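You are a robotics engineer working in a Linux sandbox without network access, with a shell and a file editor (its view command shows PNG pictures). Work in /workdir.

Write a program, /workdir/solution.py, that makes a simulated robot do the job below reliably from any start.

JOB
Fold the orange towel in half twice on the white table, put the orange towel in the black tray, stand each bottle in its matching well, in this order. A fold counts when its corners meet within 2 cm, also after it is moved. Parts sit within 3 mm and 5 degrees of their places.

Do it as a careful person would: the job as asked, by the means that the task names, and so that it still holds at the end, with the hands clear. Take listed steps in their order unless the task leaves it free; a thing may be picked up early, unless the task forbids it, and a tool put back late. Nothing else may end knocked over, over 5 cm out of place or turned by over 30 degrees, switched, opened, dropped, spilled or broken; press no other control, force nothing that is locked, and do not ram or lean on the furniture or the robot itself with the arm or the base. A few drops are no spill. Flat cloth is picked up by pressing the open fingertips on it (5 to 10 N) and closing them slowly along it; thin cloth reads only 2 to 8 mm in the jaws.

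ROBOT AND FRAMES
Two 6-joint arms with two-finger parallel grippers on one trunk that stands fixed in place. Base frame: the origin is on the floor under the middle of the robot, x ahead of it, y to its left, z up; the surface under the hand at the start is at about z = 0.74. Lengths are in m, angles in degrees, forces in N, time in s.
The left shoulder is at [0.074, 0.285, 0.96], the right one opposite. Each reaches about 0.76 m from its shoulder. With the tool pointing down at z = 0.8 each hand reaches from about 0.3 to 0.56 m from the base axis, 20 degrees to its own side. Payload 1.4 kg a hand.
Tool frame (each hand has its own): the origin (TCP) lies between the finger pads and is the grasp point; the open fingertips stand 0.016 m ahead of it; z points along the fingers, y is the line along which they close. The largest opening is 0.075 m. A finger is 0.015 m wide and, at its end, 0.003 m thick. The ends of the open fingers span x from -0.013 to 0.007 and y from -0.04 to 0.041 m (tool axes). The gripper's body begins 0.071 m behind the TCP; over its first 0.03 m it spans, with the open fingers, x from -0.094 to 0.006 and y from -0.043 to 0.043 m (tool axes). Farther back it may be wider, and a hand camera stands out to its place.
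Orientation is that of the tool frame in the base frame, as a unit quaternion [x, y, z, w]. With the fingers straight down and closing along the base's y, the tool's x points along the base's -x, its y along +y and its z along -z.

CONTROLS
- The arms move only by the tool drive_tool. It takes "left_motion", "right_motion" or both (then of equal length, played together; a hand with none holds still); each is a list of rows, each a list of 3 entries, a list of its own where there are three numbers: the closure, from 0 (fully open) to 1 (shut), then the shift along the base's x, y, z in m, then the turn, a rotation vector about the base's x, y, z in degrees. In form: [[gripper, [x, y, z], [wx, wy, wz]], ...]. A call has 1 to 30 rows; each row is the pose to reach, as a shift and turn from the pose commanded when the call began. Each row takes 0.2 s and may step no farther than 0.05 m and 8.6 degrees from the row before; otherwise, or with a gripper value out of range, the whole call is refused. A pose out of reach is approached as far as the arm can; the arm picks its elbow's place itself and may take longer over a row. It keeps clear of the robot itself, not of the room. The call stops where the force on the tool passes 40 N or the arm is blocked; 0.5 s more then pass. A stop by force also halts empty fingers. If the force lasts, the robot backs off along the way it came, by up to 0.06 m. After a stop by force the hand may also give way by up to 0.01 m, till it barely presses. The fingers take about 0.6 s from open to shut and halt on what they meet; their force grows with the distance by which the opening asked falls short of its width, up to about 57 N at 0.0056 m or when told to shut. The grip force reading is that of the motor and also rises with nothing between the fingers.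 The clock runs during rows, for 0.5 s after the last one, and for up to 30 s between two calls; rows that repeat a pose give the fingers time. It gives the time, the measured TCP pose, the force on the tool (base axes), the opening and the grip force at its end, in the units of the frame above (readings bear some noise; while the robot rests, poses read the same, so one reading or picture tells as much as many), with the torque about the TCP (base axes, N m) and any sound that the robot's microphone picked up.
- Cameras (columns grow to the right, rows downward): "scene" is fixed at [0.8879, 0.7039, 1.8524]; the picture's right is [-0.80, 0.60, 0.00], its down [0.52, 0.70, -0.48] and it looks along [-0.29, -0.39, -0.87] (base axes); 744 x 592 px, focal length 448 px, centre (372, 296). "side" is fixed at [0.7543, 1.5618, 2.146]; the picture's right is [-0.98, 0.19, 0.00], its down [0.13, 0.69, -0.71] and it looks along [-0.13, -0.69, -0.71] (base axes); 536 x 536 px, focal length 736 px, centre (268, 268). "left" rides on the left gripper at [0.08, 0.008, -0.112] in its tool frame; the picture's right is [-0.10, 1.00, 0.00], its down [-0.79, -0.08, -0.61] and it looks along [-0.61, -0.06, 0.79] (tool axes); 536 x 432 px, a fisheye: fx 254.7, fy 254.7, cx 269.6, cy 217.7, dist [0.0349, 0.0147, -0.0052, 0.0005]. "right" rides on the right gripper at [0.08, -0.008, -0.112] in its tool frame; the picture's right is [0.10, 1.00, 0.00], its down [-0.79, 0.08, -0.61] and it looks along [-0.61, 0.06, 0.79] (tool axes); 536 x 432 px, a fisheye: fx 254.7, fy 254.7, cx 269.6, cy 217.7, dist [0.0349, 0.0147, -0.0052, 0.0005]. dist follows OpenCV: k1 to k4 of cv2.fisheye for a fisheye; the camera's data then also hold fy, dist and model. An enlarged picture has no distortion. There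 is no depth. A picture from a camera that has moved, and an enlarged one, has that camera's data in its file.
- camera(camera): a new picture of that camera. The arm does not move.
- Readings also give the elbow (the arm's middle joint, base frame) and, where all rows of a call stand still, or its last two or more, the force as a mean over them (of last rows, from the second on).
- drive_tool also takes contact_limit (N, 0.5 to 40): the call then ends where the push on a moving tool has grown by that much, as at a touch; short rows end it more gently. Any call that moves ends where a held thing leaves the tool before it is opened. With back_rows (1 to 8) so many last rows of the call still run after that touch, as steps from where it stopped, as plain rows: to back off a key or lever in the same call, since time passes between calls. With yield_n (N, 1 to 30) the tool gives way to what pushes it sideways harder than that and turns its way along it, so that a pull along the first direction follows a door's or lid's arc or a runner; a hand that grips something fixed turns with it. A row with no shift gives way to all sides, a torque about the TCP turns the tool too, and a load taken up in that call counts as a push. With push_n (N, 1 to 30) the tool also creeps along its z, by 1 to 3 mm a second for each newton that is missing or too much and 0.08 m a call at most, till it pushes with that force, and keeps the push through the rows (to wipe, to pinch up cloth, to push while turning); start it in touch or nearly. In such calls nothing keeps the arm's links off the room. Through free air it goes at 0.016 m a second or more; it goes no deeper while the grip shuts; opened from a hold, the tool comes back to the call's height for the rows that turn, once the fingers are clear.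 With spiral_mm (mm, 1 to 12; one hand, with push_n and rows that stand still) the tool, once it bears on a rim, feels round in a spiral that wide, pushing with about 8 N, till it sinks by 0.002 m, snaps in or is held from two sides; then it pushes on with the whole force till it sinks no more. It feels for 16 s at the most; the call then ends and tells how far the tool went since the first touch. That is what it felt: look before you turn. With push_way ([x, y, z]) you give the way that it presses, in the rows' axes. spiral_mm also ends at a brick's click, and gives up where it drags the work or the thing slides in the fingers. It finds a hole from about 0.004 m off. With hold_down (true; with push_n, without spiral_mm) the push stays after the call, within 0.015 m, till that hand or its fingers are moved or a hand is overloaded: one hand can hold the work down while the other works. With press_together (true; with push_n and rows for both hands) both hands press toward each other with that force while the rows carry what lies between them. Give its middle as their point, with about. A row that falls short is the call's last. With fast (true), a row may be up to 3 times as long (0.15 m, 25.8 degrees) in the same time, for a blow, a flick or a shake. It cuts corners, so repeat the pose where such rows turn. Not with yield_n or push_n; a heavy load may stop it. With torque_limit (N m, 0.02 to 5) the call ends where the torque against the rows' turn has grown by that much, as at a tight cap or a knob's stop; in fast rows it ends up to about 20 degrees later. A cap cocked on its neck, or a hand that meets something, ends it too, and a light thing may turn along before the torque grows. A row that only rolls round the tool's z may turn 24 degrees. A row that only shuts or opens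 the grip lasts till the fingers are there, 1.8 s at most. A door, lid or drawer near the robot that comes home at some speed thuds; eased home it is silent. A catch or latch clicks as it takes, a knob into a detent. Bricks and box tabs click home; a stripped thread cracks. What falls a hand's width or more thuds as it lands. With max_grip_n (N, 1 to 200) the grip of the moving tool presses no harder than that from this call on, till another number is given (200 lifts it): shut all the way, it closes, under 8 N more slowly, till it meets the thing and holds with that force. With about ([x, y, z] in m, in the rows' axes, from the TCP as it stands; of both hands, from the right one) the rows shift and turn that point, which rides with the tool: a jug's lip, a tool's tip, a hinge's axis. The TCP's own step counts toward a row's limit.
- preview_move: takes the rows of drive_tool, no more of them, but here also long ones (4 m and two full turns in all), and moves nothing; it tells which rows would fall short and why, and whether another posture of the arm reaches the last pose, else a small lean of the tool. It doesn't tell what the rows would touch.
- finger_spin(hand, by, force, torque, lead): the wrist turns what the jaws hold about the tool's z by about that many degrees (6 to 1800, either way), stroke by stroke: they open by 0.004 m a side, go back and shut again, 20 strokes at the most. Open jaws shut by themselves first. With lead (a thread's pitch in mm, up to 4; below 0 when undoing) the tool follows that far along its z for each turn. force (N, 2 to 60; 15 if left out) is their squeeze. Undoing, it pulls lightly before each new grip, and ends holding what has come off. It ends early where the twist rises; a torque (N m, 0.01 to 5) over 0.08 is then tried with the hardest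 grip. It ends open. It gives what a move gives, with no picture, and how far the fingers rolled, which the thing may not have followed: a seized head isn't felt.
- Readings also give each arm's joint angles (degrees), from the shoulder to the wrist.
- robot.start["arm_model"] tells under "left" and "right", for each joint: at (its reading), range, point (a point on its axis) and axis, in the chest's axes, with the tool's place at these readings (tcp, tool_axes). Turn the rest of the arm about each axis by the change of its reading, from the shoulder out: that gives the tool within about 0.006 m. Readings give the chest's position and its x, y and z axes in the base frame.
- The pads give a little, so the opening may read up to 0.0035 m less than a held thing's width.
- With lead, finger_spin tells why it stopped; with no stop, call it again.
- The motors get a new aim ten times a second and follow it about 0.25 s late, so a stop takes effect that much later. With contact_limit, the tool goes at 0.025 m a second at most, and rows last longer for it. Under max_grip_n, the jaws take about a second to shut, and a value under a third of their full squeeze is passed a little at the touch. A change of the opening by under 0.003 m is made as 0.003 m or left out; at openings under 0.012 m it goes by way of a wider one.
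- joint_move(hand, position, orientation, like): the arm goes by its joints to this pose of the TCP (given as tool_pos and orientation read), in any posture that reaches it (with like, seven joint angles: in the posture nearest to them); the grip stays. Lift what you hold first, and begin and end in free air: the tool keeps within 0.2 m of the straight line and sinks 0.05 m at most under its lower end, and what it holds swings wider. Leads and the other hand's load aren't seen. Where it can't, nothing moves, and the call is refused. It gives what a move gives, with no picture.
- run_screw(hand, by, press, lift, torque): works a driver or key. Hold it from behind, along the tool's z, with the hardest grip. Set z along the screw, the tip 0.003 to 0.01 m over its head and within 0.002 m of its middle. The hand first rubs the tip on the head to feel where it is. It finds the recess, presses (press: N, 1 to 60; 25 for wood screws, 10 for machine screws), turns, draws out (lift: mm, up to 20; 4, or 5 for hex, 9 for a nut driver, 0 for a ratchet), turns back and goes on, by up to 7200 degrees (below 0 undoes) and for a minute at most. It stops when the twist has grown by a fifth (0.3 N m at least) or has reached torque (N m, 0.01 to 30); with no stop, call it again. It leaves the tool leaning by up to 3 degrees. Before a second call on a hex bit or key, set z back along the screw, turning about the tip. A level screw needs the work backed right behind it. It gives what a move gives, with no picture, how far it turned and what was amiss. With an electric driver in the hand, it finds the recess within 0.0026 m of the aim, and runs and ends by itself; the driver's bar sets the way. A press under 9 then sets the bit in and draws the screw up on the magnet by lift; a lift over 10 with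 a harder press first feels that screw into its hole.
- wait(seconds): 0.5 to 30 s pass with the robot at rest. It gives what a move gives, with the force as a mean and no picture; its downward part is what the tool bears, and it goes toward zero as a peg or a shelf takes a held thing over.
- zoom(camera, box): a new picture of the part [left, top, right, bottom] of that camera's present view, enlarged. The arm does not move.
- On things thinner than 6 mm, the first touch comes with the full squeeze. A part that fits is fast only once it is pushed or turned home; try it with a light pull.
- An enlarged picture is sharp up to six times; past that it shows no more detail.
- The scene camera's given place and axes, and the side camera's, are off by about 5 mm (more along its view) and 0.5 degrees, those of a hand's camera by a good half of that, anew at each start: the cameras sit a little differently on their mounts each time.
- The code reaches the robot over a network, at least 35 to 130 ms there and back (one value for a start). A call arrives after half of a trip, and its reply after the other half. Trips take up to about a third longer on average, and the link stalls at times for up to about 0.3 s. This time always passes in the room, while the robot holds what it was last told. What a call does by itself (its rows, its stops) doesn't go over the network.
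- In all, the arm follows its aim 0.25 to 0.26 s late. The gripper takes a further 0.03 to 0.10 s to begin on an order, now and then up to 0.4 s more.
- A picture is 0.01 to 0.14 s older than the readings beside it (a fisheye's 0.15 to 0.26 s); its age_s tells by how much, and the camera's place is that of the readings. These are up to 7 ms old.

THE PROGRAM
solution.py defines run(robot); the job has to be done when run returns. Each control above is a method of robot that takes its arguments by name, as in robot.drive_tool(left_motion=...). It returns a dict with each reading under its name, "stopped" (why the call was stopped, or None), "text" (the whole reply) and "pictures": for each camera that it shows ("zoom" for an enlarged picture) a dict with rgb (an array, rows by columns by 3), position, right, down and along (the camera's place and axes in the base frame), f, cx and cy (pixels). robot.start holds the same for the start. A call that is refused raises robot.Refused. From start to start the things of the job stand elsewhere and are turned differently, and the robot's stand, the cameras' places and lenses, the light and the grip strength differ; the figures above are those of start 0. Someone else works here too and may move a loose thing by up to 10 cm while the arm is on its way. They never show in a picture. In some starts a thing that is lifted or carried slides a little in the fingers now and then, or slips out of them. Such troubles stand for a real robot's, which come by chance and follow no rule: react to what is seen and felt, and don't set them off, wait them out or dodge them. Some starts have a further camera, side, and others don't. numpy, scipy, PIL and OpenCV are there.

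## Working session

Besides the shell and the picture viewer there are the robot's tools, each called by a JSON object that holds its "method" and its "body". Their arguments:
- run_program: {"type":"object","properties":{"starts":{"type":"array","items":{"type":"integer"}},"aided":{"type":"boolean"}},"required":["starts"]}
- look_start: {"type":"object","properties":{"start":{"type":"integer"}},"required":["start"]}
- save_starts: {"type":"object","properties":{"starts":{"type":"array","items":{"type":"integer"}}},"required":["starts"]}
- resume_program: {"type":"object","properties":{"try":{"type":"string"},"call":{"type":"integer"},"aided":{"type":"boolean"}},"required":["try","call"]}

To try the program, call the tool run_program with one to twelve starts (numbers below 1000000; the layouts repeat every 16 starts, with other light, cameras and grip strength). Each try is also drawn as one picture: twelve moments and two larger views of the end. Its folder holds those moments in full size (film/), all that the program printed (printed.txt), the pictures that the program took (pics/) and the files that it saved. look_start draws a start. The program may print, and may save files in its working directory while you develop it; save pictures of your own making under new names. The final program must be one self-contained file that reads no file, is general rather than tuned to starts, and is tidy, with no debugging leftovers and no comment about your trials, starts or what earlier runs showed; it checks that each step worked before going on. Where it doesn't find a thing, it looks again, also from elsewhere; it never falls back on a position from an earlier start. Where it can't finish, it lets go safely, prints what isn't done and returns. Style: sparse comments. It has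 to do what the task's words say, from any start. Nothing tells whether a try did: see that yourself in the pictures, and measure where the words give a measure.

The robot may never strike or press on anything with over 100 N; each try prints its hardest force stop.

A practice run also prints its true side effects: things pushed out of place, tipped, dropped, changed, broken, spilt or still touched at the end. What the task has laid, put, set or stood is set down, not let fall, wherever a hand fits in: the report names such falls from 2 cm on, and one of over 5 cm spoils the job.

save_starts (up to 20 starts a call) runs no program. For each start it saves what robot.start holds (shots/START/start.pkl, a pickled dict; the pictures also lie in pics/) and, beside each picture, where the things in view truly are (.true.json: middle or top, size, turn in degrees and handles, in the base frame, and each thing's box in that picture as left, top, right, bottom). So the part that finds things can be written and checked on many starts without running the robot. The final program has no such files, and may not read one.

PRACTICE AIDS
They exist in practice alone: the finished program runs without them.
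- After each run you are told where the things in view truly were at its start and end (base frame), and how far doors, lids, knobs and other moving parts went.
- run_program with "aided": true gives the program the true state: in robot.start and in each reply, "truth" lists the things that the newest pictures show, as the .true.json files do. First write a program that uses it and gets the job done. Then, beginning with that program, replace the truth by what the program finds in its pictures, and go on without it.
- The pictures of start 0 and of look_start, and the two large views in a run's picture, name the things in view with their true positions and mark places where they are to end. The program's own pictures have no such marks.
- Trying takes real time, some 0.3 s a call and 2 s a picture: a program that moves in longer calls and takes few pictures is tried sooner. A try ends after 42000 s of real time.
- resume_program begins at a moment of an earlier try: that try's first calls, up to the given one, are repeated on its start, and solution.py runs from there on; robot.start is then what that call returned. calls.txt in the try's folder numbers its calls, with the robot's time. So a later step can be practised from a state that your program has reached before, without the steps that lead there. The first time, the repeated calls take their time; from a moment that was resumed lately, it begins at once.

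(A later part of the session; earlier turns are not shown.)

```bash
cd /workdir; cat src/a_geometry.py src/b_view.py src/d_arm.py
```

```text
"""Folds a towel twice, lays it in the tray and stands the bottles in their wells."""
import contextlib
import copy
import functools
import itertools
import math
from collections import namedtuple

import cv2
import numpy as np
from scipy.optimize import least_squares
from scipy.spatial.transform import Rotation as Rot

TABLE = 0.74
MAX_OPEN = 0.075
UP = np.array([0.0, 0.0, 1.0])
DOWN_POSE = np.diag([-1.0, 1.0, -1.0])
TIPS = np.array([0.0, 0.0, 0.016])
PLATE = np.array([0.163, 0.44, 0.885])
CAMERA = np.array([0.08, 0.0, -0.112])
FINGER = np.array([[0.004, 0, 0.016], [0.004, 0.003, 0.016], [-0.003, 0, 0.016], [0.006, 0.025, -0.05],
                   [0.006, 0.025, -0.065], [0.006, 0, -0.065], [-0.07, 0, -0.065]])


class Setback(Exception):
    """A step did not work out and has to be begun anew."""


def unit(v):
    v = np.asarray(v, float)
    return v / (np.linalg.norm(v, axis=-1, keepdims=True) + 1e-12)


def dist(a, b):
    return float(np.linalg.norm(np.asarray(a, float) - np.asarray(b, float)))


def at(xy, z):
    xy = np.asarray(xy, float)[..., :2]
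    return np.concatenate([xy, np.broadcast_to(z, xy.shape[:-1])[..., None]], -1)


def heading(v):
    return math.degrees(math.atan2(v[1], v[0]))


def way(deg):
    return np.stack([np.cos(np.radians(deg)), np.sin(np.radians(deg))], -1)


def wrap(deg, period=360.0):
    return (deg + period / 2) % period - period / 2


def turn(axis, deg):
    return cv2.Rodrigues(unit(axis) * math.radians(deg))[0]


def swing(a, b):
    """The least turn that takes one direction into another."""
    return turn(np.cross(a, b), math.degrees(math.atan2(np.linalg.norm(np.cross(a, b)), np.dot(a, b))))


def angle(r0, r1):
    return math.degrees(math.acos(np.clip((np.trace(r0.T @ r1) - 1) / 2, -1, 1)))


def lattice(low, high, cell):
    return np.stack(np.meshgrid(*(np.arange(a, b, cell) for a, b in zip(low, high))), -1)


def ramp(x, zero, one):
    return np.clip((x - zero) / (one - zero), 0, 1)


def tool_rot(yaw, tilt=0.0):
    """Fingers down, leaning by tilt towards yaw, closing level and across yaw."""
    return turn(UP, yaw) @ turn([0, 1, 0], -tilt) @ DOWN_POSE


def leaning(toward, deg):
    """Swings fingers that point down by deg towards a heading."""
    return turn(at(way(toward - 90), 0), deg)


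def plate_gap(points):
    """Distance of points from the plate that carries the arms."""
    return np.max([points[..., 0] - PLATE[0], np.abs(points[..., 1]) - PLATE[1], points[..., 2] - PLATE[2], 0.83 - points[..., 2]], 0)


def closure(width):
    return float(np.clip(1 - width / MAX_OPEN, 0, 1))


HUES = {'orange': (19, 11, 0.42), 'red': (358, 12, 0.38), 'yellow': (44, 13, 0.4), 'green': (125, 45, 0.26), 'blue': (220, 30, 0.3)}


def balance(rgb):
    """Colour of white in a picture, from its brighter, pale pixels."""
    p = rgb.reshape(-1, 3)[::5].astype(float)
    top = p.max(1)
    p = p[(p.min(1) > 0.55 * top) & (top < 250)]
    level = p.mean(1)
    return np.median(p[level >= np.percentile(level, 60)], 0)


class View:
    """A picture with its camera."""

    def __init__(self, pic, white):
        self.pos = np.array(pic['position'], float)
        self.rot = Rot.from_matrix(np.array([pic['right'], pic['down'], pic['along']], float).T).as_matrix()
        self.f, self.c = float(pic['f']), np.array([pic['cx'], pic['cy']], float) - 0.5
        self.k = np.array(pic['dist'], float) if pic.get('model') == 'fisheye' else None
        self.rgb = cv2.GaussianBlur((pic['rgb'] / white).astype(np.float32), (0, 0), 0.7 if self.k is not None else 1.2)
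        self.hsv = cv2.cvtColor(self.rgb, cv2.COLOR_RGB2HSV)
        rows, cols = self.rgb.shape[:2]
        self.clear = np.zeros((rows, cols), np.uint8)
        self.clear[2:-2, 2:-2] = 1
        if self.k is not None:
            self.clear[np.linalg.norm(lattice((0, 0), (cols, rows), 1) - self.c, axis=-1) > 1.08 * self.f] = 0
        self.field = self.clear.copy()

    def _bent(self, t):
        k = self.k
        return t * (1 + t * t * (k[0] + t * t * (k[1] + t * t * (k[2] + t * t * k[3]))))

    def project(self, points):
        p = (np.asarray(points, float) - self.pos) @ self.rot
        if self.k is None:
            return self.c + self.f * p[..., :2] / np.maximum(p[..., 2:], 1e-2)
        r = np.hypot(p[..., :1], p[..., 1:2]) + 1e-12
        return self.c + self.f * p[..., :2] / r * self._bent(np.minimum(np.arctan2(r, p[..., 2:]), 1.7))

    def hide(self, points, rim=0.02):
        """Marks the hull of these points as covered."""
        hull = cv2.convexHull(self.project(points).round().astype(np.int32))
        cv2.fillConvexPoly(self.clear, hull, 0)
        cv2.polylines(self.clear, [hull], True, 0, max(1, int(2 * rim * self.f)))

    def anew(self, bare=False):
        """The same picture with a mask of its own; a bare one has nothing marked as covered."""
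        view = copy.copy(self)
        view.clear = (self.field if bare else self.clear).copy()
        return view

    def pick(self, image, pixels):
        u = np.asarray(pixels, np.float32)
        flat = u.reshape(-1, u.shape[-2], 2)
        out = cv2.remap(image.astype(np.float32), flat[..., 0], flat[..., 1], cv2.INTER_LINEAR)
        return out.reshape(u.shape[:-1] + image.shape[2:])

    def sample(self, image, points):
        return self.pick(image, self.project(points))

    def tint(self, name):
        """How well each pixel matches a colour, from 0 to 1."""
        hue, colour, light = np.moveaxis(self.hsv, -1, 0)
        if name == 'black':
            return ramp(light, 0.42, 0.28) * ramp(colour * light, 0.16, 0.1)
        if name == 'white':
            return ramp(light, 0.3, 0.45) * ramp(colour, 0.36, 0.24)
        middle, span, vivid = HUES[name]
        return ramp(np.abs(wrap(hue - middle)), span + 2, span - 2) * ramp(colour, vivid - 0.08, vivid + 0.08) * ramp(light, 0.08, 0.16)

    def match(self, parts, places, least=0.7):
        """Score of a pattern at each place; a part is (weight, image, points as seen from the place)."""
        score = 0.0
        for weight, image, points in parts:
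            u = self.project(places[..., None, :] + points)
            seen = self.pick(self.clear, u)
            score = score + weight * (self.pick(image, u) * seen).sum(-1) / np.maximum(seen.sum(-1), least * seen.shape[-1])
        return score

    def fit(self, outline, spread):
        """Parameters that lay a model's lines on the picture's edges, and the share that found an edge.

        outline(parameters) lists (points, sign): the left of the line is brighter (1), darker (-1) or just other (0).
        """
        spread = np.asarray(spread, float)
        logs = np.log(self.rgb + 0.08)
        draws = np.random.default_rng(0).standard_normal((900, len(spread)))

        def trace(z):
            lines = [(self.project(points), sign) for points, sign in outline(z * spread)]
            return (np.concatenate([(u[1:] + u[:-1]) / 2 for u, _ in lines]),
                    np.concatenate([unit(np.diff(u, axis=0)) @ [[0, -1], [1, 0]] for u, _ in lines]),
                    np.concatenate([[sign] * (len(u) - 1) for u, sign in lines]))

        z, width = np.zeros(len(spread)), 1.2
        pixel = max(1.0, self.f / 450)
        for _ in range(2):
            u, normal, sign = trace(z)
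            slope = np.stack([((trace(z + 0.05 * e)[0] - u) * normal).sum(1) / 0.05 for e in np.eye(len(z))]) / pixel
            seen = self.pick(self.clear, u) > 0.99
            if seen.sum() < 10:
                return z * spread, 0.0
            u, normal, sign, slope = u[seen], normal[seen], sign[seen], slope[:, seen]
            reach = int(np.clip(2.5 * width * np.linalg.norm(slope, axis=0).max(), 6, 45))
            ticks = np.arange(-reach, reach + 0.1, 0.5)
            line = u[:, None] + pixel * ticks[:, None] * normal[:, None]
            step = pixel * normal[:, None]
            ahead, behind = self.pick(logs, line + step), self.pick(logs, line - step)
            change = np.where(sign[:, None] == 0, np.linalg.norm(ahead - behind, axis=-1),
                              sign[:, None] * (ahead.max(-1) - behind.max(-1)))
            edges = np.maximum(change, 0) / (np.abs(change) + 0.2) * self.pick(self.clear, line)
            mean, scatter = z.copy(), np.eye(len(z)) * width
            for _ in range(7):
                tries = mean + draws @ scatter
                shifts = (tries - z) @ slope
                blur = max(0.4, 0.3 * shifts.std(0).mean())
                soft = (edges[:, None] * np.exp(-0.5 * ((ticks[:, None] - ticks) / blur) ** 2)).max(-1)
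                found = soft[np.arange(len(u)), np.clip(np.round(2 * (shifts + reach)).astype(int), 0, len(ticks) - 1)]
                best = np.argsort(0.5 * (tries ** 2).sum(1) - 100 * found.mean(1))[:40]
                mean = tries[best].mean(0)
                scatter = 1.3 * np.linalg.cholesky(np.cov(tries[best].T).reshape(len(z), -1) + 1e-6 * np.eye(len(z))).T
            z, width = mean, 0.5
        return z * spread, float((found[best[0]] > 0.25).mean())


class Kinematics:
    """Closed-form reach of one arm, with lengths taken from the arm model."""

    def __init__(self, model, chest):
        p, axes = np.array(model['point']), np.array(model['axis'])
        self.base, self.height = p[0][:2] + chest[:2], p[1][2] + chest[2]
        self.offset = dist(p[1][:2], p[0][:2])
        self.upper, self.fore = dist(p[3], p[1]), dist(p[4], p[3])
        self.kink = model['at'][3] - math.degrees(math.acos(unit(p[3] - p[1]) @ unit(p[4] - p[3])))
        centre = p[6] + axes[6] * ((p[5] - p[6]) @ axes[6])
        self.wrist = dist(centre, p[4])
        self.centre = np.array(model['tool_axes']) @ (centre - np.array(model['tcp']))

    def angles(self, pos, rot):
        """The six joints' angles for a pose, in radians, and how far the arm could still stretch."""
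        w = pos + rot @ self.centre
        slew = math.atan2(w[1] - self.base[1], w[0] - self.base[0])
        c, s = math.cos(slew), math.sin(slew)
        x, y, z = (np.array([[c, s, 0], [-s, c, 0], [0, 0, 1]]) @ rot).T
        pitch = math.atan2(z[0], z[2]) % (2 * math.pi)
        out = math.hypot(w[0] - self.base[0], w[1] - self.base[1]) - self.offset - self.wrist * math.sin(pitch)
        up = w[2] - self.height - self.wrist * math.cos(pitch)
        span = math.hypot(out, up)
        bend = math.acos(max(-1, min(1, (span ** 2 - self.upper ** 2 - self.fore ** 2) / (2 * self.upper * self.fore))))
        shoulder = math.atan2(out, up) - math.atan2(self.fore * math.sin(bend), self.upper + self.fore * math.cos(bend))
        roll = -math.atan2(*(v[0] * math.cos(pitch) - v[2] * math.sin(pitch) for v in (y, x)))
        side = -math.atan2(z[1], math.hypot(z[0], z[2]))
        return np.array([slew, shoulder, bend, pitch - shoulder - bend, side, roll]), self.upper + self.fore - span

    def pose(self, angles):
        links, slopes = np.array([self.upper, self.fore, self.wrist]), np.cumsum(angles[1:4])
        slew = cv2.Rodrigues(UP * angles[0])[0]
        rot = slew
        for axis in ([0, slopes[2], 0.0], [angles[4], 0, 0.0], [0.0, 0, angles[5]]):
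            rot = rot @ cv2.Rodrigues(np.array(axis))[0]
        w = slew @ [self.offset + links @ np.sin(slopes), 0, self.height + links @ np.cos(slopes)]
        return w + [*self.base, 0] - rot @ self.centre, rot

    def offset_pose(self, pos, rot, offsets):
        """The pose that results when the joints stand off by so much."""
        angles = self.angles(pos, rot)[0]
        moved, turned = self.pose(angles + offsets)
        return pos + moved - self.pose(angles)[0], turned

    def margin(self, pos, rot, offsets, most_roll):
        """Room left to the nearest limit, in degrees or, for the stretch, millimetres."""
        angles, stretch = self.angles(pos, rot)
        slew, shoulder, bend, wrist, side, roll = np.degrees(angles - offsets)
        return min(1000 * stretch, 170 - bend - self.kink, 88 - abs(wrist - self.kink), 88 - abs(side), most_roll - abs(roll),
                   118 - shoulder, shoulder + 60, 120 - abs(slew))


def between(a, b, t):
    """A pose between two; the hand turns about the vertical the way that faces away from the robot."""
    first, last = (Rot.from_matrix(pose[1] @ DOWN_POSE).as_euler('YXZ') for pose in (a, b))
    if angle(a[1], b[1]) < 60:
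        rot = Rot.from_rotvec(Rot.from_matrix(b[1] @ a[1].T).as_rotvec() * t).as_matrix() @ a[1]
    else:
        rot = Rot.from_euler('YXZ', first + (last - first) * t).as_matrix() @ DOWN_POSE
    return a[0] + (b[0] - a[0]) * t, rot


class Arm:
    """One arm: keeps the commanded pose, turns paths into rows and looks through the hand's camera."""

    def __init__(self, rig, hand):
        self.rig, self.hand = rig, hand
        start = rig.robot.start
        self.kin = Kinematics(start['arm_model'][hand], np.array(start['chest position']))
        self.white, self.floor = balance(start['pictures'][hand]['rgb']), TABLE
        self.offsets, self.mount, self.calibrated = np.zeros(6), np.zeros(3), 0.85
        self.aim, self.aim_rot, self.grip = self.pos, self.rot, closure(self.width)

    def true(self, pos, rot, sign=1):
        """A pose as read with the joints' offsets taken out or, with sign -1, the other way round."""
        return self.kin.offset_pose(pos, rot, sign * self.offsets)

    def correct(self, offsets):
        aim = self.true(self.aim, self.aim_rot, -1)
        self.offsets = offsets
        self.aim, self.aim_rot = self.true(*aim)

    def margin(self, pos, rot, most_roll=124):
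        return self.kin.margin(pos, rot, self.offsets, most_roll)

    @property
    def read(self):
        last = self.rig.last
        return np.array(last[self.hand + '_tool_pos'], float), Rot.from_quat(last[self.hand + '_orientation']).as_matrix()

    @property
    def pos(self):
        return self.true(*self.read)[0]

    @property
    def rot(self):
        return self.true(*self.read)[1]

    @property
    def width(self):
        return float(self.rig.last[self.hand + '_width'])

    @property
    def force(self):
        return np.array(self.rig.last[self.hand + '_contact_force'], float)

    @property
    def tips(self):
        return self.pos + self.rot @ TIPS

    @property
    def lowest(self):
        return self.tips[2] - abs(self.rot[2, 1]) * self.width / 2

    def radial(self, point):
        return heading(point[:2] - self.kin.base)

    def eased(self, point, rot, need=16, about=TIPS):
        """The pose that puts a point of the tool here, leaned and rolled no more than the reach asks for."""
        best = (-1e9, None)
        for deg in sorted(range(-30, 80, 2), key=abs):
            lean = leaning(self.radial(point), deg) @ rot
            roll = math.degrees(self.kin.angles(point - lean @ about, lean)[0][5] - self.offsets[5])
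            lean = lean @ turn(UP, np.clip(roll, -116, 116) - roll)
            pos = point - lean @ about
            best = max(best, (self.margin(pos, lean, 134) - 0.02 * abs(deg), (pos, lean)), key=lambda b: b[0])
            if best[0] > need:
                break
        return best[1]

    def steps(self, path, step=0.04, count=None):
        """Poses one row apart along a path of (position, rotation)."""
        poses, a = [], (self.aim, self.aim_rot)
        for b in path:
            n = count or max(1, math.ceil(dist(a[0], b[0]) / step - 1e-6), math.ceil(angle(a[1], b[1]) / 7.4))
            while True:
                leg = [between(a, b, i / n) for i in range(n + 1)]
                if max(angle(u[1], v[1]) for u, v in zip(leg, leg[1:])) <= 7.5:
                    break
                n += 1
            poses, a = poses + leg[1:], b
        return poses

    def rows(self, poses):
        origin, turned = self.true(self.aim, self.aim_rot, -1)
        return [[float(grip), (pos - origin).tolist(), Rot.from_matrix(rot @ turned.T).as_rotvec(degrees=True).tolist()]
                for grip, (pos, rot) in zip(np.broadcast_to(self.grip, len(poses)), (self.true(*pose, -1) for pose in poses))]

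    def follow(self, path, step=0.04, **options):
        return self.rig.play({self: self.steps(path, step)}, **options)

    def shift(self, by, step=0.02, **options):
        return self.follow([(self.aim + by, self.aim_rot)], step, **options)

    def nudge(self, by, turned=np.eye(3), rise=0.02):
        """Corrects the pose by coming at it anew from above and from one side, so that the joints' friction always acts alike."""
        aim, rot = self.aim + by, turned @ self.aim_rot
        out = at(aim[:2] - self.kin.base, 0)
        aside = 0.01 * (np.cross(UP, out) - out)
        return self.follow([(aim + UP * rise + aside, rot), (aim + UP * rise * 0.6, rot), (aim, rot)], 0.012)

    def travel(self, pos, rot, width=None):
        """Goes to a pose by way of a height that is clear of all things."""
        if width is not None:
            self.grip = closure(width)
        a, b = (self.aim, self.aim_rot), (pos, rot)
        if dist(a[0][:2], b[0][:2]) > 0.03 or angle(a[1], b[1]) > 25:
            corners = [a] + [(at(p, max(p[2], TABLE + 0.17 + 0.06 * abs(r[2, 0]))), r) for p, r in (a, b)] + [b]
        else:
            corners = [a, b]
        path = []
        for u, v in zip(corners, corners[1:]):
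            n = math.ceil(max(dist(u[0], v[0]) / 0.04, angle(u[1], v[1]) / 6.5) - 1e-3)
            path += [self.eased(*between(u, v, (i + 1) / n), 10, np.zeros(3)) for i in range(n)]
        return self.follow(path[:-1] + [b], 0.044)

    def open(self, width, rows=2, **options):
        self.grip = closure(width)
        return self.rig.play({self: [(self.aim, self.aim_rot)] * rows}, **options)

    def shut_along(self, poses, lead, **options):
        """Shuts the fingers evenly along these poses; they are told to be shut some rows before the last."""
        self.grip = np.minimum(np.linspace(self.grip, 1 + (1 - self.grip) * lead / (len(poses) - lead), len(poses) + 1)[1:], 1)
        arrived = self.rig.play({self: poses}, **options)
        self.grip = 1.0 if arrived else closure(self.width)
        return arrived

    def look(self, box=None, rest=True):
        if rest:
            self.rig.wait()
        robot = self.rig.robot
        pic = robot.zoom(camera=self.hand, box=box)['pictures']['zoom'] if box else robot.camera(camera=self.hand)['pictures'][self.hand]
        view, (pos, rot) = View(pic, self.white), self.read
        view.pos, view.rot = self.pos + self.rot @ ((view.pos - pos) @ rot + self.mount), self.rot @ rot.T @ view.rot
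        if not box and self.width > 0.055 and self.calibrated < 0.95:
            self.calibrate(view)
        hide_hand(view, self.pos, self.rot, self.width)
        hide_plate(view)
        return view

    @staticmethod
    def coverage(points, pos, rot):
        """The share of these points that the camera sees past the fingers from a pose."""
        rays = unit((points - pos) @ rot - CAMERA)
        ahead = np.degrees(np.arctan2(-rays[:, 0], rays[:, 2]))
        return (ramp(ahead, -10, -4) * ramp(ahead, np.where(np.abs(rays[:, 1]) < 0.17, 48, 32), 26) * (np.abs(rays[:, 1]) < 0.7)).mean()

    def overlook(self, points):
        """Looks at these points from where the camera best takes them in."""
        middle, best = points.mean(0), (-1e9, None)
        for back, z, tilt, spin in itertools.product(np.arange(-0.06, 0.31, 0.03), np.arange(0.93, 1.14, 0.025),
                                                     range(0, 46, 5), (0, -30, 30)):
            out = self.radial(middle)
            pos, rot = at(middle[:2] - back * way(out), z), leaning(out, tilt) @ tool_rot(out + spin)
            if pos[0] < 0.2 or self.margin(pos, rot) < 12:
                continue
            eye = pos + rot @ CAMERA - middle
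            slant = math.degrees(math.acos(unit(eye)[2]))
            score = self.coverage(points, pos, rot) - 0.003 * slant - 0.2 * np.linalg.norm(eye) - 0.0003 * abs(spin)
            best = max(best, (score, (pos, rot)), key=lambda b: b[0])
        self.travel(*best[1], MAX_OPEN)
        return self.look()

    def vantages(self, points, count):
        """Poses that all have these points in view and differ as much as they can."""
        draws, poses = np.random.default_rng(0).uniform(-1, 1, (3000, 6)), []
        for x, y, z, spin, ahead, aside in draws:
            pos = at(points.mean(0)[:2] + [0.17 * x - 0.05, 0.28 * y], 1.01 + 0.08 * z)
            out = self.radial(pos)
            rot = leaning(out, 20 + 25 * ahead) @ leaning(out + 90, 25 * aside) @ tool_rot(out + 70 * spin)
            if pos[0] > 0.23 and self.margin(pos, rot) > 14:
                poses.append((self.coverage(points, pos, rot), pos, rot))
        poses = [pose[1:] for pose in sorted(poses, key=lambda pose: -pose[0])[:40]]
        angles = np.array([self.kin.angles(*pose)[0] for pose in poses]) * [1, 1, 1, 1, 1, 0.3]
        chosen = [0]
        while len(chosen) < count:
            chosen.append(np.linalg.norm(angles[:, None] - angles[chosen], axis=-1).min(1).argmax())
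        return [poses[i] for i in chosen]

    def calibrate(self, view):
        """Measures how the camera sits on its mount from the outline of the open fingers."""
        corners = np.array([[-0.0186, 0.0228], [0.0022, 0.0043], [0.0019, 0.0014], [-0.0074, 0.0013], [-0.0327, 0.0062]])
        edge = np.concatenate([np.linspace(a, b, 4, endpoint=False) for a, b in zip(corners, corners[1:])])
        edge, pos, rot = at(edge + [0, self.width / 2], TIPS[2]), self.pos, self.rot
        x, found = view.fit(lambda x: [(pos + (e + at(x, 0)) @ rot.T, 1) for e in (edge[::-1], edge * [1, -1, 1])], [0.003, 0.003])
        if found > self.calibrated:
            self.mount, self.calibrated = self.mount - at(x, 0), found
            view.pos = view.pos - rot @ at(x, 0)
            LOG('mount', self.hand, 1000 * self.mount, found)

    def park(self):
        side = math.copysign(1, self.kin.base[1])
        self.travel(*self.eased(np.array([0.28, 0.42 * side, 0.98]), tool_rot(20 * side)), MAX_OPEN)


class Rig:
    """Both arms and the latest readings."""

    def __init__(self, robot):
        self.robot, self.last = robot, robot.start
        self.left, self.right = Arm(self, 'left'), Arm(self, 'right')

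    def play(self, plans, **options):
        """Runs poses on one or both arms; tells whether they got there."""
        n = max(len(poses) for poses in plans.values())
        for i in range(0, n, 30):
            parts = {arm: (poses + poses[-1:] * n)[i:min(n, i + 30)] for arm, poses in plans.items()}
            self.last = self.robot.drive_tool(**options, **{arm.hand + '_motion': arm.rows(poses) for arm, poses in parts.items()})
            arrived, short = not self.last['stopped'], 'out of reach' in self.last['text']
            for arm, poses in parts.items():
                arm.aim, arm.aim_rot = poses[-1]
                astray = dist(arm.pos, arm.aim) > (0.012 if short else 0.045) or angle(arm.rot, arm.aim_rot) > (3 if short else 12)
                LOG('call', arm, astray)
                if astray or self.last['stopped']:
                    arm.aim, arm.aim_rot, arrived = arm.pos, arm.rot, False
            if not arrived:
                return False
        return True

    def together(self, paths, step=0.03, **options):
        """Moves both arms through paths of equally many legs, leg by leg in step."""
        plans, start = {arm: [] for arm in paths}, {arm: (arm.aim, arm.aim_rot) for arm in paths}
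        for legs in zip(*paths.values()):
            n = max(len(arm.steps([leg], step)) for arm, leg in zip(paths, legs))
            for arm, leg in zip(paths, legs):
                plans[arm] += arm.steps([leg], count=n)
                arm.aim, arm.aim_rot = leg
        for arm in paths:
            arm.aim, arm.aim_rot = start[arm]
        return self.play(plans, **options)

    def wait(self):
        self.last = self.robot.wait(seconds=0.5)
```

```bash
cd /workdir; cat src/e_cloth.py src/h_run.py dev/dbg2.py dev/s_tw.py dev/s_f2.py
```

```text
Corner = namedtuple('Corner', 'tip out clean opening')


class Shape:
    """The outline of the towel as it lies, running anticlockwise, and its corners."""
    STEP = 0.002

    def __init__(self, rim, hidden, area):
        self.rim, self.hidden, self.area = rim, hidden, area
        self.middle = (rim.min(0) + rim.max(0)) / 2
        self.corners = self._corners()

    @classmethod
    def find(cls, view, middle, half=0.42, z=TABLE + 0.005):
        cell = half / 220
        grid = at(lattice(middle[:2] - half, middle[:2] + half, cell), z)
        seen = (view.sample(view.clear, grid) > 0.5).astype(np.uint8)
        seen[[0, -1]], seen[:, [0, -1]] = 0, 0
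        cloth = cv2.GaussianBlur(view.sample(view.tint('orange'), grid), (0, 0), 1.0) * seen > 0.5
        rims = cv2.findContours(cloth.astype(np.uint8), cv2.RETR_EXTERNAL, cv2.CHAIN_APPROX_NONE)[0]
        rim = max(rims, key=cv2.contourArea, default=None)
        if rim is None or cv2.contourArea(rim) < 400:
            return None
        cols, rows = rim[::-1, 0].T
        points, hidden = grid[rows, cols, :2], cv2.erode(seen, np.ones((5, 5), np.uint8))[rows, cols] == 0
        points = (np.roll(points, 1, 0) + points + np.roll(points, -1, 0)) / 3
        run = np.concatenate([[0], np.cumsum(np.linalg.norm(np.diff(points, axis=0), axis=1))])
        even = np.stack([np.interp(np.arange(0, run[-1], cls.STEP), run, c) for c in (*points.T, hidden)], -1)
        return cls(even[:, :2], even[:, 2] > 0, cv2.contourArea(rim) * cell ** 2)

    def _corners(self):
        n = len(self.rim)
        back, ahead = (unit(np.roll(self.rim, k, 0) - self.rim) for k in (10, -10))
        bend = np.degrees(np.arctan2(back[:, 1] * ahead[:, 0] - back[:, 0] * ahead[:, 1], (back * ahead).sum(1))) % 360
        corners = []
        for i in np.flatnonzero((bend < 150) & (bend <= np.min([np.roll(bend, k) for k in range(-10, 11)], 0))):
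            if self.hidden[np.arange(i - 6, i + 7) % n].any():
                continue
            arms, rough = [], 0.0
            for side in (-1, 1):
                index = (i + side * np.arange(3, 26)) % n
                points = self.rim[index[~self.hidden[index]]]
                arms.append(unit(points[len(points) // 2:].mean(0) - points[:len(points) // 2].mean(0)))
                rough = max(rough, np.abs((points - points.mean(0)) @ [-arms[-1][1], arms[-1][0]]).max())
            opening = (heading(arms[0]) - heading(arms[1])) % 360
            clean = ramp(abs(opening - 88), 32, 10) * ramp(rough, 0.005, 0.0018)
            corners.append(Corner(self.rim[i], -way(heading(arms[1]) + opening / 2), float(clean), opening))
        return [corner for corner in corners if corner.opening < 160]

    def extreme(self, out):
        """The part of the outline that lies farthest in one direction, as a corner."""
        reach = np.where(self.hidden, -9, self.rim @ out)
        return Corner(self.rim[reach > reach.max() - 0.003].mean(0), out, 0.0, 170.0)

    def corner(self, toward):
        """What serves best as the corner that points about this way."""
        out = way(toward)
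        return max(self.corners + [self.extreme(out)],
                   key=lambda c: c.clean + 0.4 * ramp(c.opening, 150, 100) + 0.8 * c.out @ out + 10 * c.tip @ out)

    def whole(self, corner, toward):
        """Whether a full side of the towel runs from this corner to another, about this way."""
        return any(c.clean > 0.3 and abs(dist(c.tip, corner.tip) - SIDE) < 0.02 and unit(c.tip - corner.tip) @ way(toward) > 0.94
                   for c in self.corners)

    def oblong(self):
        """The corners of the least rectangle round it, near right, near left, far left, far right, and how full that is."""
        middle, size, spin = cv2.minAreaRect(self.rim.astype(np.float32))
        box = cv2.boxPoints((middle, size, spin)).astype(float)
        return np.array([box[(box @ way(out)).argmax()] for out in (225, 135, 45, 315)]), self.area / (size[0] * size[1])

    def strays(self, a, b):
        """How far the outline departs from the straight line, on its way from one point to another."""
        i, j = (np.linalg.norm(self.rim - p, axis=1).argmin() for p in (a, b))
        index = np.arange(i, i + (j - i) % len(self.rim) + 1) % len(self.rim)
        return np.abs((self.rim[index] - a) @ way(heading(b - a) + 90))[~self.hidden[index]].max(initial=0)


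def tip_near(view, guess, out, z, radius, band=1.0):
    """The outermost bit of towel around a point, or None where the towel does not end there."""
    grid = lattice(guess - radius, guess + radius, 0.001)
    around = (np.linalg.norm(grid - guess, axis=-1) < radius) & (np.abs((grid - guess) @ [-out[1], out[0]]) < band)
    cloth = (view.sample(view.tint('orange'), at(grid, z)) > 0.5) & around
    count, labels, stats, _ = cv2.connectedComponentsWithStats(cv2.morphologyEx(cloth.astype(np.uint8), cv2.MORPH_OPEN, np.ones((3, 3), np.uint8)))
    if count < 2 or stats[1:, cv2.CC_STAT_AREA].max() < 30:
        return None
    points = grid[labels == 1 + stats[1:, cv2.CC_STAT_AREA].argmax()]
    reach = points @ out
    tip = points[reach > reach.max() - 0.0012].mean(0)
    return tip if dist(tip, guess) < radius - 0.004 and view.sample(view.clear, at([tip + 0.004 * out], z))[0] > 0.5 else None


def edge_near(view, guess, out, z, radius):
    """Where the towel ends on the line through a point."""
    seen = tip_near(view, guess, out, z, radius, 0.004)
    return None if seen is None else guess + out * ((seen - guess) @ out)


def corner_near(view, guess, out, z, radius):
    """Where the outermost edges of a corner would meet, whichever layer they belong to."""
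    guess = tip_near(view, guess, out, z, radius)
    if guess is None:
        return None
    sides = way(heading(out) + np.array([45, -45]))
    edges = [edge_near(view, guess - 0.022 * other, side, z, 0.025) for side, other in (sides, sides[::-1])]
    return guess + sum(side * ((edge - guess) @ side) for side, edge in zip(sides, edges) if edge is not None)


def grip_rot(arm, point, yaw, slack=(0,), bank=np.eye(3), least=-20):
    """A turn of the hand that reaches the table here and closes about across yaw, or None."""
    best = (-1e9, None)
    for off, tilt in itertools.product(slack, range(least, 43, 4)):
        rot = bank @ tool_rot(yaw + off, tilt)
        margin = min(arm.margin(at(point, z) - rot @ TIPS, rot) for z in (TABLE - 0.012, TABLE + 0.05))
        score = min(margin, 25) - 0.1 * abs(tilt) - 0.1 * abs(wrap(off, 180)) - 0.01 * abs(wrap(yaw + off - arm.radial(point)))
        best = max(best, (score, rot, margin), key=lambda b: b[0])
    return best[1] if best[2] > 14 else None


def scoop_rot(arm, point, inward, yaw, bank=25):
    """As grip_rot, banked so that the outer finger stands on the table and the inner one over the towel."""
    return grip_rot(arm, point, yaw, (0, -10, 10), leaning(heading(inward), bank))


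def pinch(arm, corner, offset, rot, width, locate, within=0.003, depth=0.004):
    """Presses the open fingertips down at an offset from a corner of the towel and shuts them along the table.

    Gives the corner and where the fingers met. The corner is measured anew close by, unless it is too ragged for that (locate is None).
    """
    if rot is None:
        raise Setback('the towel is out of reach')
    drop = abs(rot[2, 1]) * width / 2
    pose = lambda xy, z: (at(xy, z + drop) - rot @ TIPS, rot)
    hover = corner.tip + offset - 0.015 * rot[:2, 0]
    arm.travel(*arm.eased(at(hover, TABLE + 0.1), rot), width)
    arm.follow([arm.eased(at(hover, TABLE + 0.05 + drop), rot, 12)], 0.03)
    view = arm.look()
    seen = locate and locate(view, corner.tip, corner.out, TABLE + depth, 0.045)
    tip = corner.tip if seen is None else seen
    beyond, *inside = view.sample(view.tint('orange'), at(tip - corner.out * np.array([[-0.035], [0.02], [0.04], [0.06]]), TABLE))
    if max(inside) < 0.5 or locate and beyond > 0.5:
        raise Setback('the towel is not where it was')
    LOG('hover', arm.hand, 1000 * (tip - corner.tip))
    give = float(np.clip(0.06 * dist(tip, arm.kin.base) ** 2, 0.005, 0.012))
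    aim, deep = tip + offset + (arm.aim - arm.pos)[:2], np.clip(arm.floor, TABLE - 0.003, TABLE + 0.003) - give - 0.001
    for attempt in range(4):
        arm.follow([pose(aim, deep + 0.04)], 0.02)
        arm.follow([pose(aim, deep)], 0.008)
        view = locate and arm.look()
        if abs(arm.lowest - TABLE) > 0.025:
            raise Setback('the hand did not get down to the table')
        arm.floor = arm.lowest
        seen = locate and locate(view, tip, corner.out, arm.floor + depth, 0.03)
        tip = tip if seen is None else seen
        miss = tip + offset - arm.tips[:2]
        LOG('touch', arm.hand, 'floor', arm.floor, 'miss', 1000 * miss, seen is None, rig_force(arm))
        if attempt == 3 or np.linalg.norm(miss) < within and arm.floor - deep > give / 2:
            break
        aim, deep = aim + miss, min(arm.floor - give, TABLE)
        arm.shift(UP * (arm.floor + 0.025 - deep))
    wanted = 8 if drop < 0.003 else 3
    if arm.force[2] > wanted + 5:
        deep = max(deep, arm.floor - max(0.003, (arm.floor - deep) * (wanted + 3) / arm.force[2]))
    for _ in range(3):
        if arm.force[2] > wanted:
            break
        deep, before = deep - 0.004, arm.floor
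        arm.follow([pose(aim, deep)])
        arm.floor = arm.lowest
        if before - arm.floor < 0.0015:
            break
    shut = arm.shut_along([pose(aim, deep - drop * ramp(row, 0.5, 10)) for row in range(1, 14)], 3, max_grip_n=40)
    grip = arm.tips[:2]
    LOG('shut', arm.hand, 1000 * (arm.tips - at(tip + offset, arm.floor)), rig_force(arm))
    arm.follow([pose(aim, arm.floor + 0.025 - drop)], 0.02)
    LOG('held', arm.hand, arm.width)
    if not shut or arm.width < 0.001:
        raise Setback('the fingers did not catch the towel')
    return tip, grip


def scoop(arm, corner, offset, rot, width, locate, depth):
    """A pinch with a banked hand, tried up to three times."""
    for left in (2, 1, 0):
        try:
            return pinch(arm, corner, offset, rot, width, locate, depth=depth)
        except Setback as setback:
            LOG('setback', setback)
            let_go(arm)
            if not left:
                raise


def let_go(arm, width=0.04, back=np.zeros(2)):
    arm.open(width, max_grip_n=200)
    arm.shift(at(back, 0.015))
    arm.travel(*arm.eased(at(arm.tips, TABLE + 0.12), arm.aim_rot))


def find_tray(arm, known=None):
    """Looks for the tray where it was last seen, else all over the table."""
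    middle = known.middle[:2] if known else np.array([0.4, -0.1])
    for shift in ([0, 0], [0, 0.06], [0.08, 0], [-0.08, 0], [0, -0.1], [0.1, 0.1], [-0.08, 0.1]):
        view = arm.overlook(at(middle + shift + box_rim(TRAY_HALF + (0 if known else 0.03), 3), TABLE + RIM / 2))
        tray = Tray.find(view, known and known.colours)
        if tray:
            return Tray(at(tray.middle, TABLE + RIM), heading(tray.rot[:, 0]), tray.colours)
    raise Setback('the tray is not to be seen')


def true_arms(rig):
    """Finds the offsets of both arms' joints from several views of the tray, and gives the tray."""
    arms, sights = [rig.right, rig.left], []
    rig.left.park()
    tray = find_tray(rig.right)

    def misfit(x):
        level, rows = turn(UP, x[14]), [x[:12] / 0.03, x[14:] / 2]
        for i, read, middle, rot in sights:
            pos, turned = arms[i].kin.offset_pose(*read, x[6 * i:6 * i + 6])
            rows += [(pos + turned @ middle - at(x[12:14], TABLE + RIM)) / 0.003,
                     cv2.Rodrigues(turned @ rot @ level.T)[0].ravel() / [0.01, 0.01, 0.005]]
        return np.concatenate(rows)

    x = np.concatenate([np.zeros(12), tray.middle[:2], [0.0]])
    for i, arm in enumerate(arms):
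        for pose in arm.vantages(at(tray.middle[:2] + box_rim(TRAY_HALF, 3), TABLE + RIM), 5):
            arm.travel(*pose, MAX_OPEN)
            seen = Tray.find(arm.look(), tray.colours)
            LOG('tray', arm.hand, seen and 1000 * seen.middle, seen and Rot.from_matrix(seen.rot).as_rotvec(degrees=True))
            if seen:
                sights.append((i, arm.read, (seen.middle - arm.pos) @ arm.rot, arm.rot.T @ seen.rot))
                x = least_squares(misfit, x, loss='soft_l1', f_scale=2).x
                arm.correct(x[6 * i:6 * i + 6])
        arm.park()
    rig.right.correct(x[:6])
    tray = Tray(at(x[12:14], TABLE + RIM), x[14], tray.colours)
    LOG('offsets', np.degrees(x[:6]), np.degrees(x[6:12]), 1000 * x[12:14], x[14], np.abs(misfit(x)).mean())
    LOG('keep', rig, tray)
    return tray


def run(robot):
    rig, undone = Rig(robot), ['fold the towel and put it in the tray', 'stand the bottles in their wells']
    try:
        towel = TowelJob(rig, true_arms(rig))
        if towel.work():
            del undone[0]
            LOG('stage', 'bottles')
            undone = [f'stand the {colour} bottle in its well' for colour in BottleJob(rig, towel.tray).stand_all()]
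    except Setback as setback:
        print('Stopped:', setback)
    for arm in (rig.right, rig.left):
        arm.park()
    print('Not done: ' + '; '.join(undone) if undone else 'Done.')


import os, pickle, traceback
np.set_printoptions(precision=4, suppress=True, linewidth=200)
_log = open('log.txt', 'a', buffering=1)
_state = {'t': 0, 'calls': 0, 'pic': 0, 'marks': []}


def rig_force(arm):
    return arm.rig.last[arm.hand + '_contact_force']


def stack(C):
    M = (1000 * C).round().astype(int)
    if max(dist(p, q) for p in C for q in C) < 0.1:
        M = M[np.argsort(M[:, 2])]
        return ('ALL', round(1000 * max(dist(p[:2], q[:2]) for p in C for q in C)), M[0].tolist(), (M[1:] - M[0]).tolist())
    M = M[np.argsort(M[:, 1])]
    out = []
    for pair in (M[:2], M[2:]):
        pair = pair[np.argsort(pair[:, 2])]
        out += [pair[0].tolist(), (pair[1] - pair[0]).tolist()]
    return out


NAMES = {'green': 'wax', 'yellow': 'compound', 'blue': 'sealant', 'red': 'polish', 'white': 'glaze'}


def true_of(name):
    return next((t for t in _state.get('all', []) if t['name'] == name and 'centre' in t), None)


def _fmt(a):
    if isinstance(a, Bottle):
        t = true_of(NAMES[a.colour] + ' bottle')
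        return f'foot {_fmt(1000 * a.foot)} err {t and _fmt(1000 * (a.point(a.height / 2) - t["centre"]))}'
    if isinstance(a, (float, np.floating)):
        return f'{a:.4f}'
    if isinstance(a, np.ndarray) and a.size and np.abs(a).max() > 1.5:
        return str(a.round(1))
    if isinstance(a, (list, tuple)):
        return '(' + ' '.join(_fmt(b) for b in a) + ')'
    return str(a)


def LOG(tag, *a):
    if tag == 'call':
        arm, astray = a
        known = ('time', 'left_', 'right_', 'chest', 'left joints', 'right joints', 'stops so far')
        ex = ' | '.join(l for l in arm.rig.last['text'].split('\n') if not l.startswith(known))
        if not (ex or astray):
            return
        a = (arm.hand, 'astray' if astray else '', 1000 * (arm.pos - arm.aim), round(angle(arm.rot, arm.aim_rot), 1), ex[:160])
    if tag in ('shape', 'pull'):
        _state['marks'].append((_state['pic'], tag, (a[0].rim, a[0].hidden, [tuple(c) for c in a[0].corners]) if tag == 'shape' else (a[0][1], tuple(a[0][2]), a[0][3])))
        pickle.dump(_state['marks'], open('marks.pkl', 'wb'))
        a = (a[0].area / SIDE ** 2, a[0].hidden.mean(), _state.get('towel')) if tag == 'shape' else (a[0][0], a[0][1], a[0][2].tip, a[0][2].clean, a[0][3])
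    if tag == 'keep':
        rig, tray = a
        pickle.dump(({x.hand: (x.offsets, x.mount) for x in (rig.left, rig.right)}, vars(tray)), open(f'/workdir/dev/starts/{start_no()}_cal.pkl', 'wb'))
        return
    if tag == 'hang' and not _state.get('hang'):
        return
    if tag in ('snap', 'hang'):
        tag = 'snap'
        if not _state.get('aided'):
            return
        rig, P, half = a
        if 'scene' not in _state:
            _state['scene'] = View(rig.robot.start['pictures']['scene'], 255.0)
        v = _state['scene']
        c, h = v.project(P), half * v.f / ((P - v.pos) @ v.rot[:, 2])
        H, W = v.rgb.shape[:2]
        rig.robot.zoom(camera='scene', box=[int(max(0, c[0] - h * W / H)), int(max(0, c[1] - h)), int(min(W, c[0] + h * W / H)), int(min(H, c[1] + h))])
        C = _state.get('corners')
        a = () if C is None else stack(C)
    if tag == 'stub':
        arm, out = a
        seen = tip_near(arm.look(), arm.tips[:2], out, arm.tips[2] + 0.003, 0.04)
        C = _state['corners']
        a = (arm.hand, None if seen is None else 1000 * (seen - arm.tips[:2]), 1000 * (C[np.linalg.norm(C - arm.tips, axis=1).argmin()] - arm.tips))
    if tag == 'landed':
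        if not _state.get('close'):
            return
        for arm in (a[0].left, a[0].right)[:3 - len(a)]:
            arm.look([150, 110, 390, 303])
        a = [round(arm.lowest - arm.floor, 4) for arm in (a[0].left, a[0].right)]
    if tag == 'sight':
        b, t = true_of(NAMES[a[-1]] + ' bottle'), true_of('black tray')
        if b and t:
            well = np.array(t['centre']) + turn(UP, t['yaw'] + 90) @ [(a[-2] - 2) * WELL_PITCH, WELL_ROW, 0.015]
            a = (*a[:-2], 'true', 1000 * (well - at(b['centre'], b['foot_top_z'][0])), b['tilt'])
    if tag == 'placed':
        b, t = true_of(NAMES[a[1]] + ' bottle'), true_of('black tray')
        a = (a[1], b and (b['centre'], b['tilt']), t and (t['centre'], t['yaw']))
    if tag == 'truth':
        a = (*a, _state.get('towel'))
    print(f"[{_state['calls']} p{_state['pic']}]", tag, *map(_fmt, a), file=_log)


class Proxy:
    def __init__(self, robot):
        self._r, self.Refused = robot, robot.Refused
        self.start = robot.start
        _state['aided'] = 'truth' in self.start
        if self.start['time'] > 0.1:
            self.start.update(robot.wait(seconds=0.5))
            _state['aided'] = True
            self.start.update(pickle.load(open(f'/workdir/dev/starts/{start_no()}.pkl', 'rb')))
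        else:
            os.makedirs('/workdir/dev/starts', exist_ok=True)
            pickle.dump({k: self.start[k] for k in ('arm_model', 'pictures')}, open(f'/workdir/dev/starts/{start_no()}.pkl', 'wb'))

    def __getattr__(self, name):
        def call(**k):
            r = getattr(self._r, name)(**k)
            _state['calls'] += 1
            _state['t'] = r.get('time', _state['t'])
            if name in ('camera', 'zoom'):
                _state['pic'] += 1
                _state['all'] = r.get('truth', [])
                for t in r.get('truth', []):
                    if t['name'] == 'orange towel' and 'own_corners' in t:
                        _state['corners'] = np.array(t['own_corners'])
                        _state['towel'] = (1000 * _state['corners'][:, :2]).round().astype(int).tolist(), t['lies_open']
            return r
        return call


def start_no():
    return int(os.getcwd().split('start')[-1].split('_')[0])


def resumed(robot):
    rig = Rig(robot)
    arms, tray = pickle.load(open(f'/workdir/dev/starts/{start_no()}_cal.pkl', 'rb'))
    for arm in (rig.left, rig.right):
        arm.offsets, arm.mount = arms[arm.hand]
        arm.aim, arm.aim_rot = arm.pos, arm.rot
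    t = Tray(tray['middle'], 0)
    vars(t).update(tray)
    return rig, t


_run = run


def run(robot):
    try:
        globals().get('stage', _run)(Proxy(robot))
        LOG('end', _state['t'])
    except Exception:
        LOG('crash', traceback.format_exc())
exec(open('/workdir/dev/x_new.py').read())


def stage(robot):
    rig, tray = resumed(robot) if robot.start['time'] > 0.1 else (None, None)
    if rig is None:
        rig = Rig(robot)
        tray = true_arms(rig)
    job = TowelJob(rig, tray)
    try:
        for step in (job.fold_across, job.fold_along, job.stow):
            LOG('stage', step.__name__)
            step()
    except Setback as setback:
        LOG('setback', setback)


def stage(robot):
    rig, tray = resumed(robot)
    job = TowelJob(rig, tray)
    job.middle = job.low + [SIDE / 2 - 0.03, SIDE / 3]
    LOG('stage', 'fold_along')
    job.fold_along()
    LOG('stage', 'stow')
    job.measure(SIDE / 2)
_state['close'] = True
```

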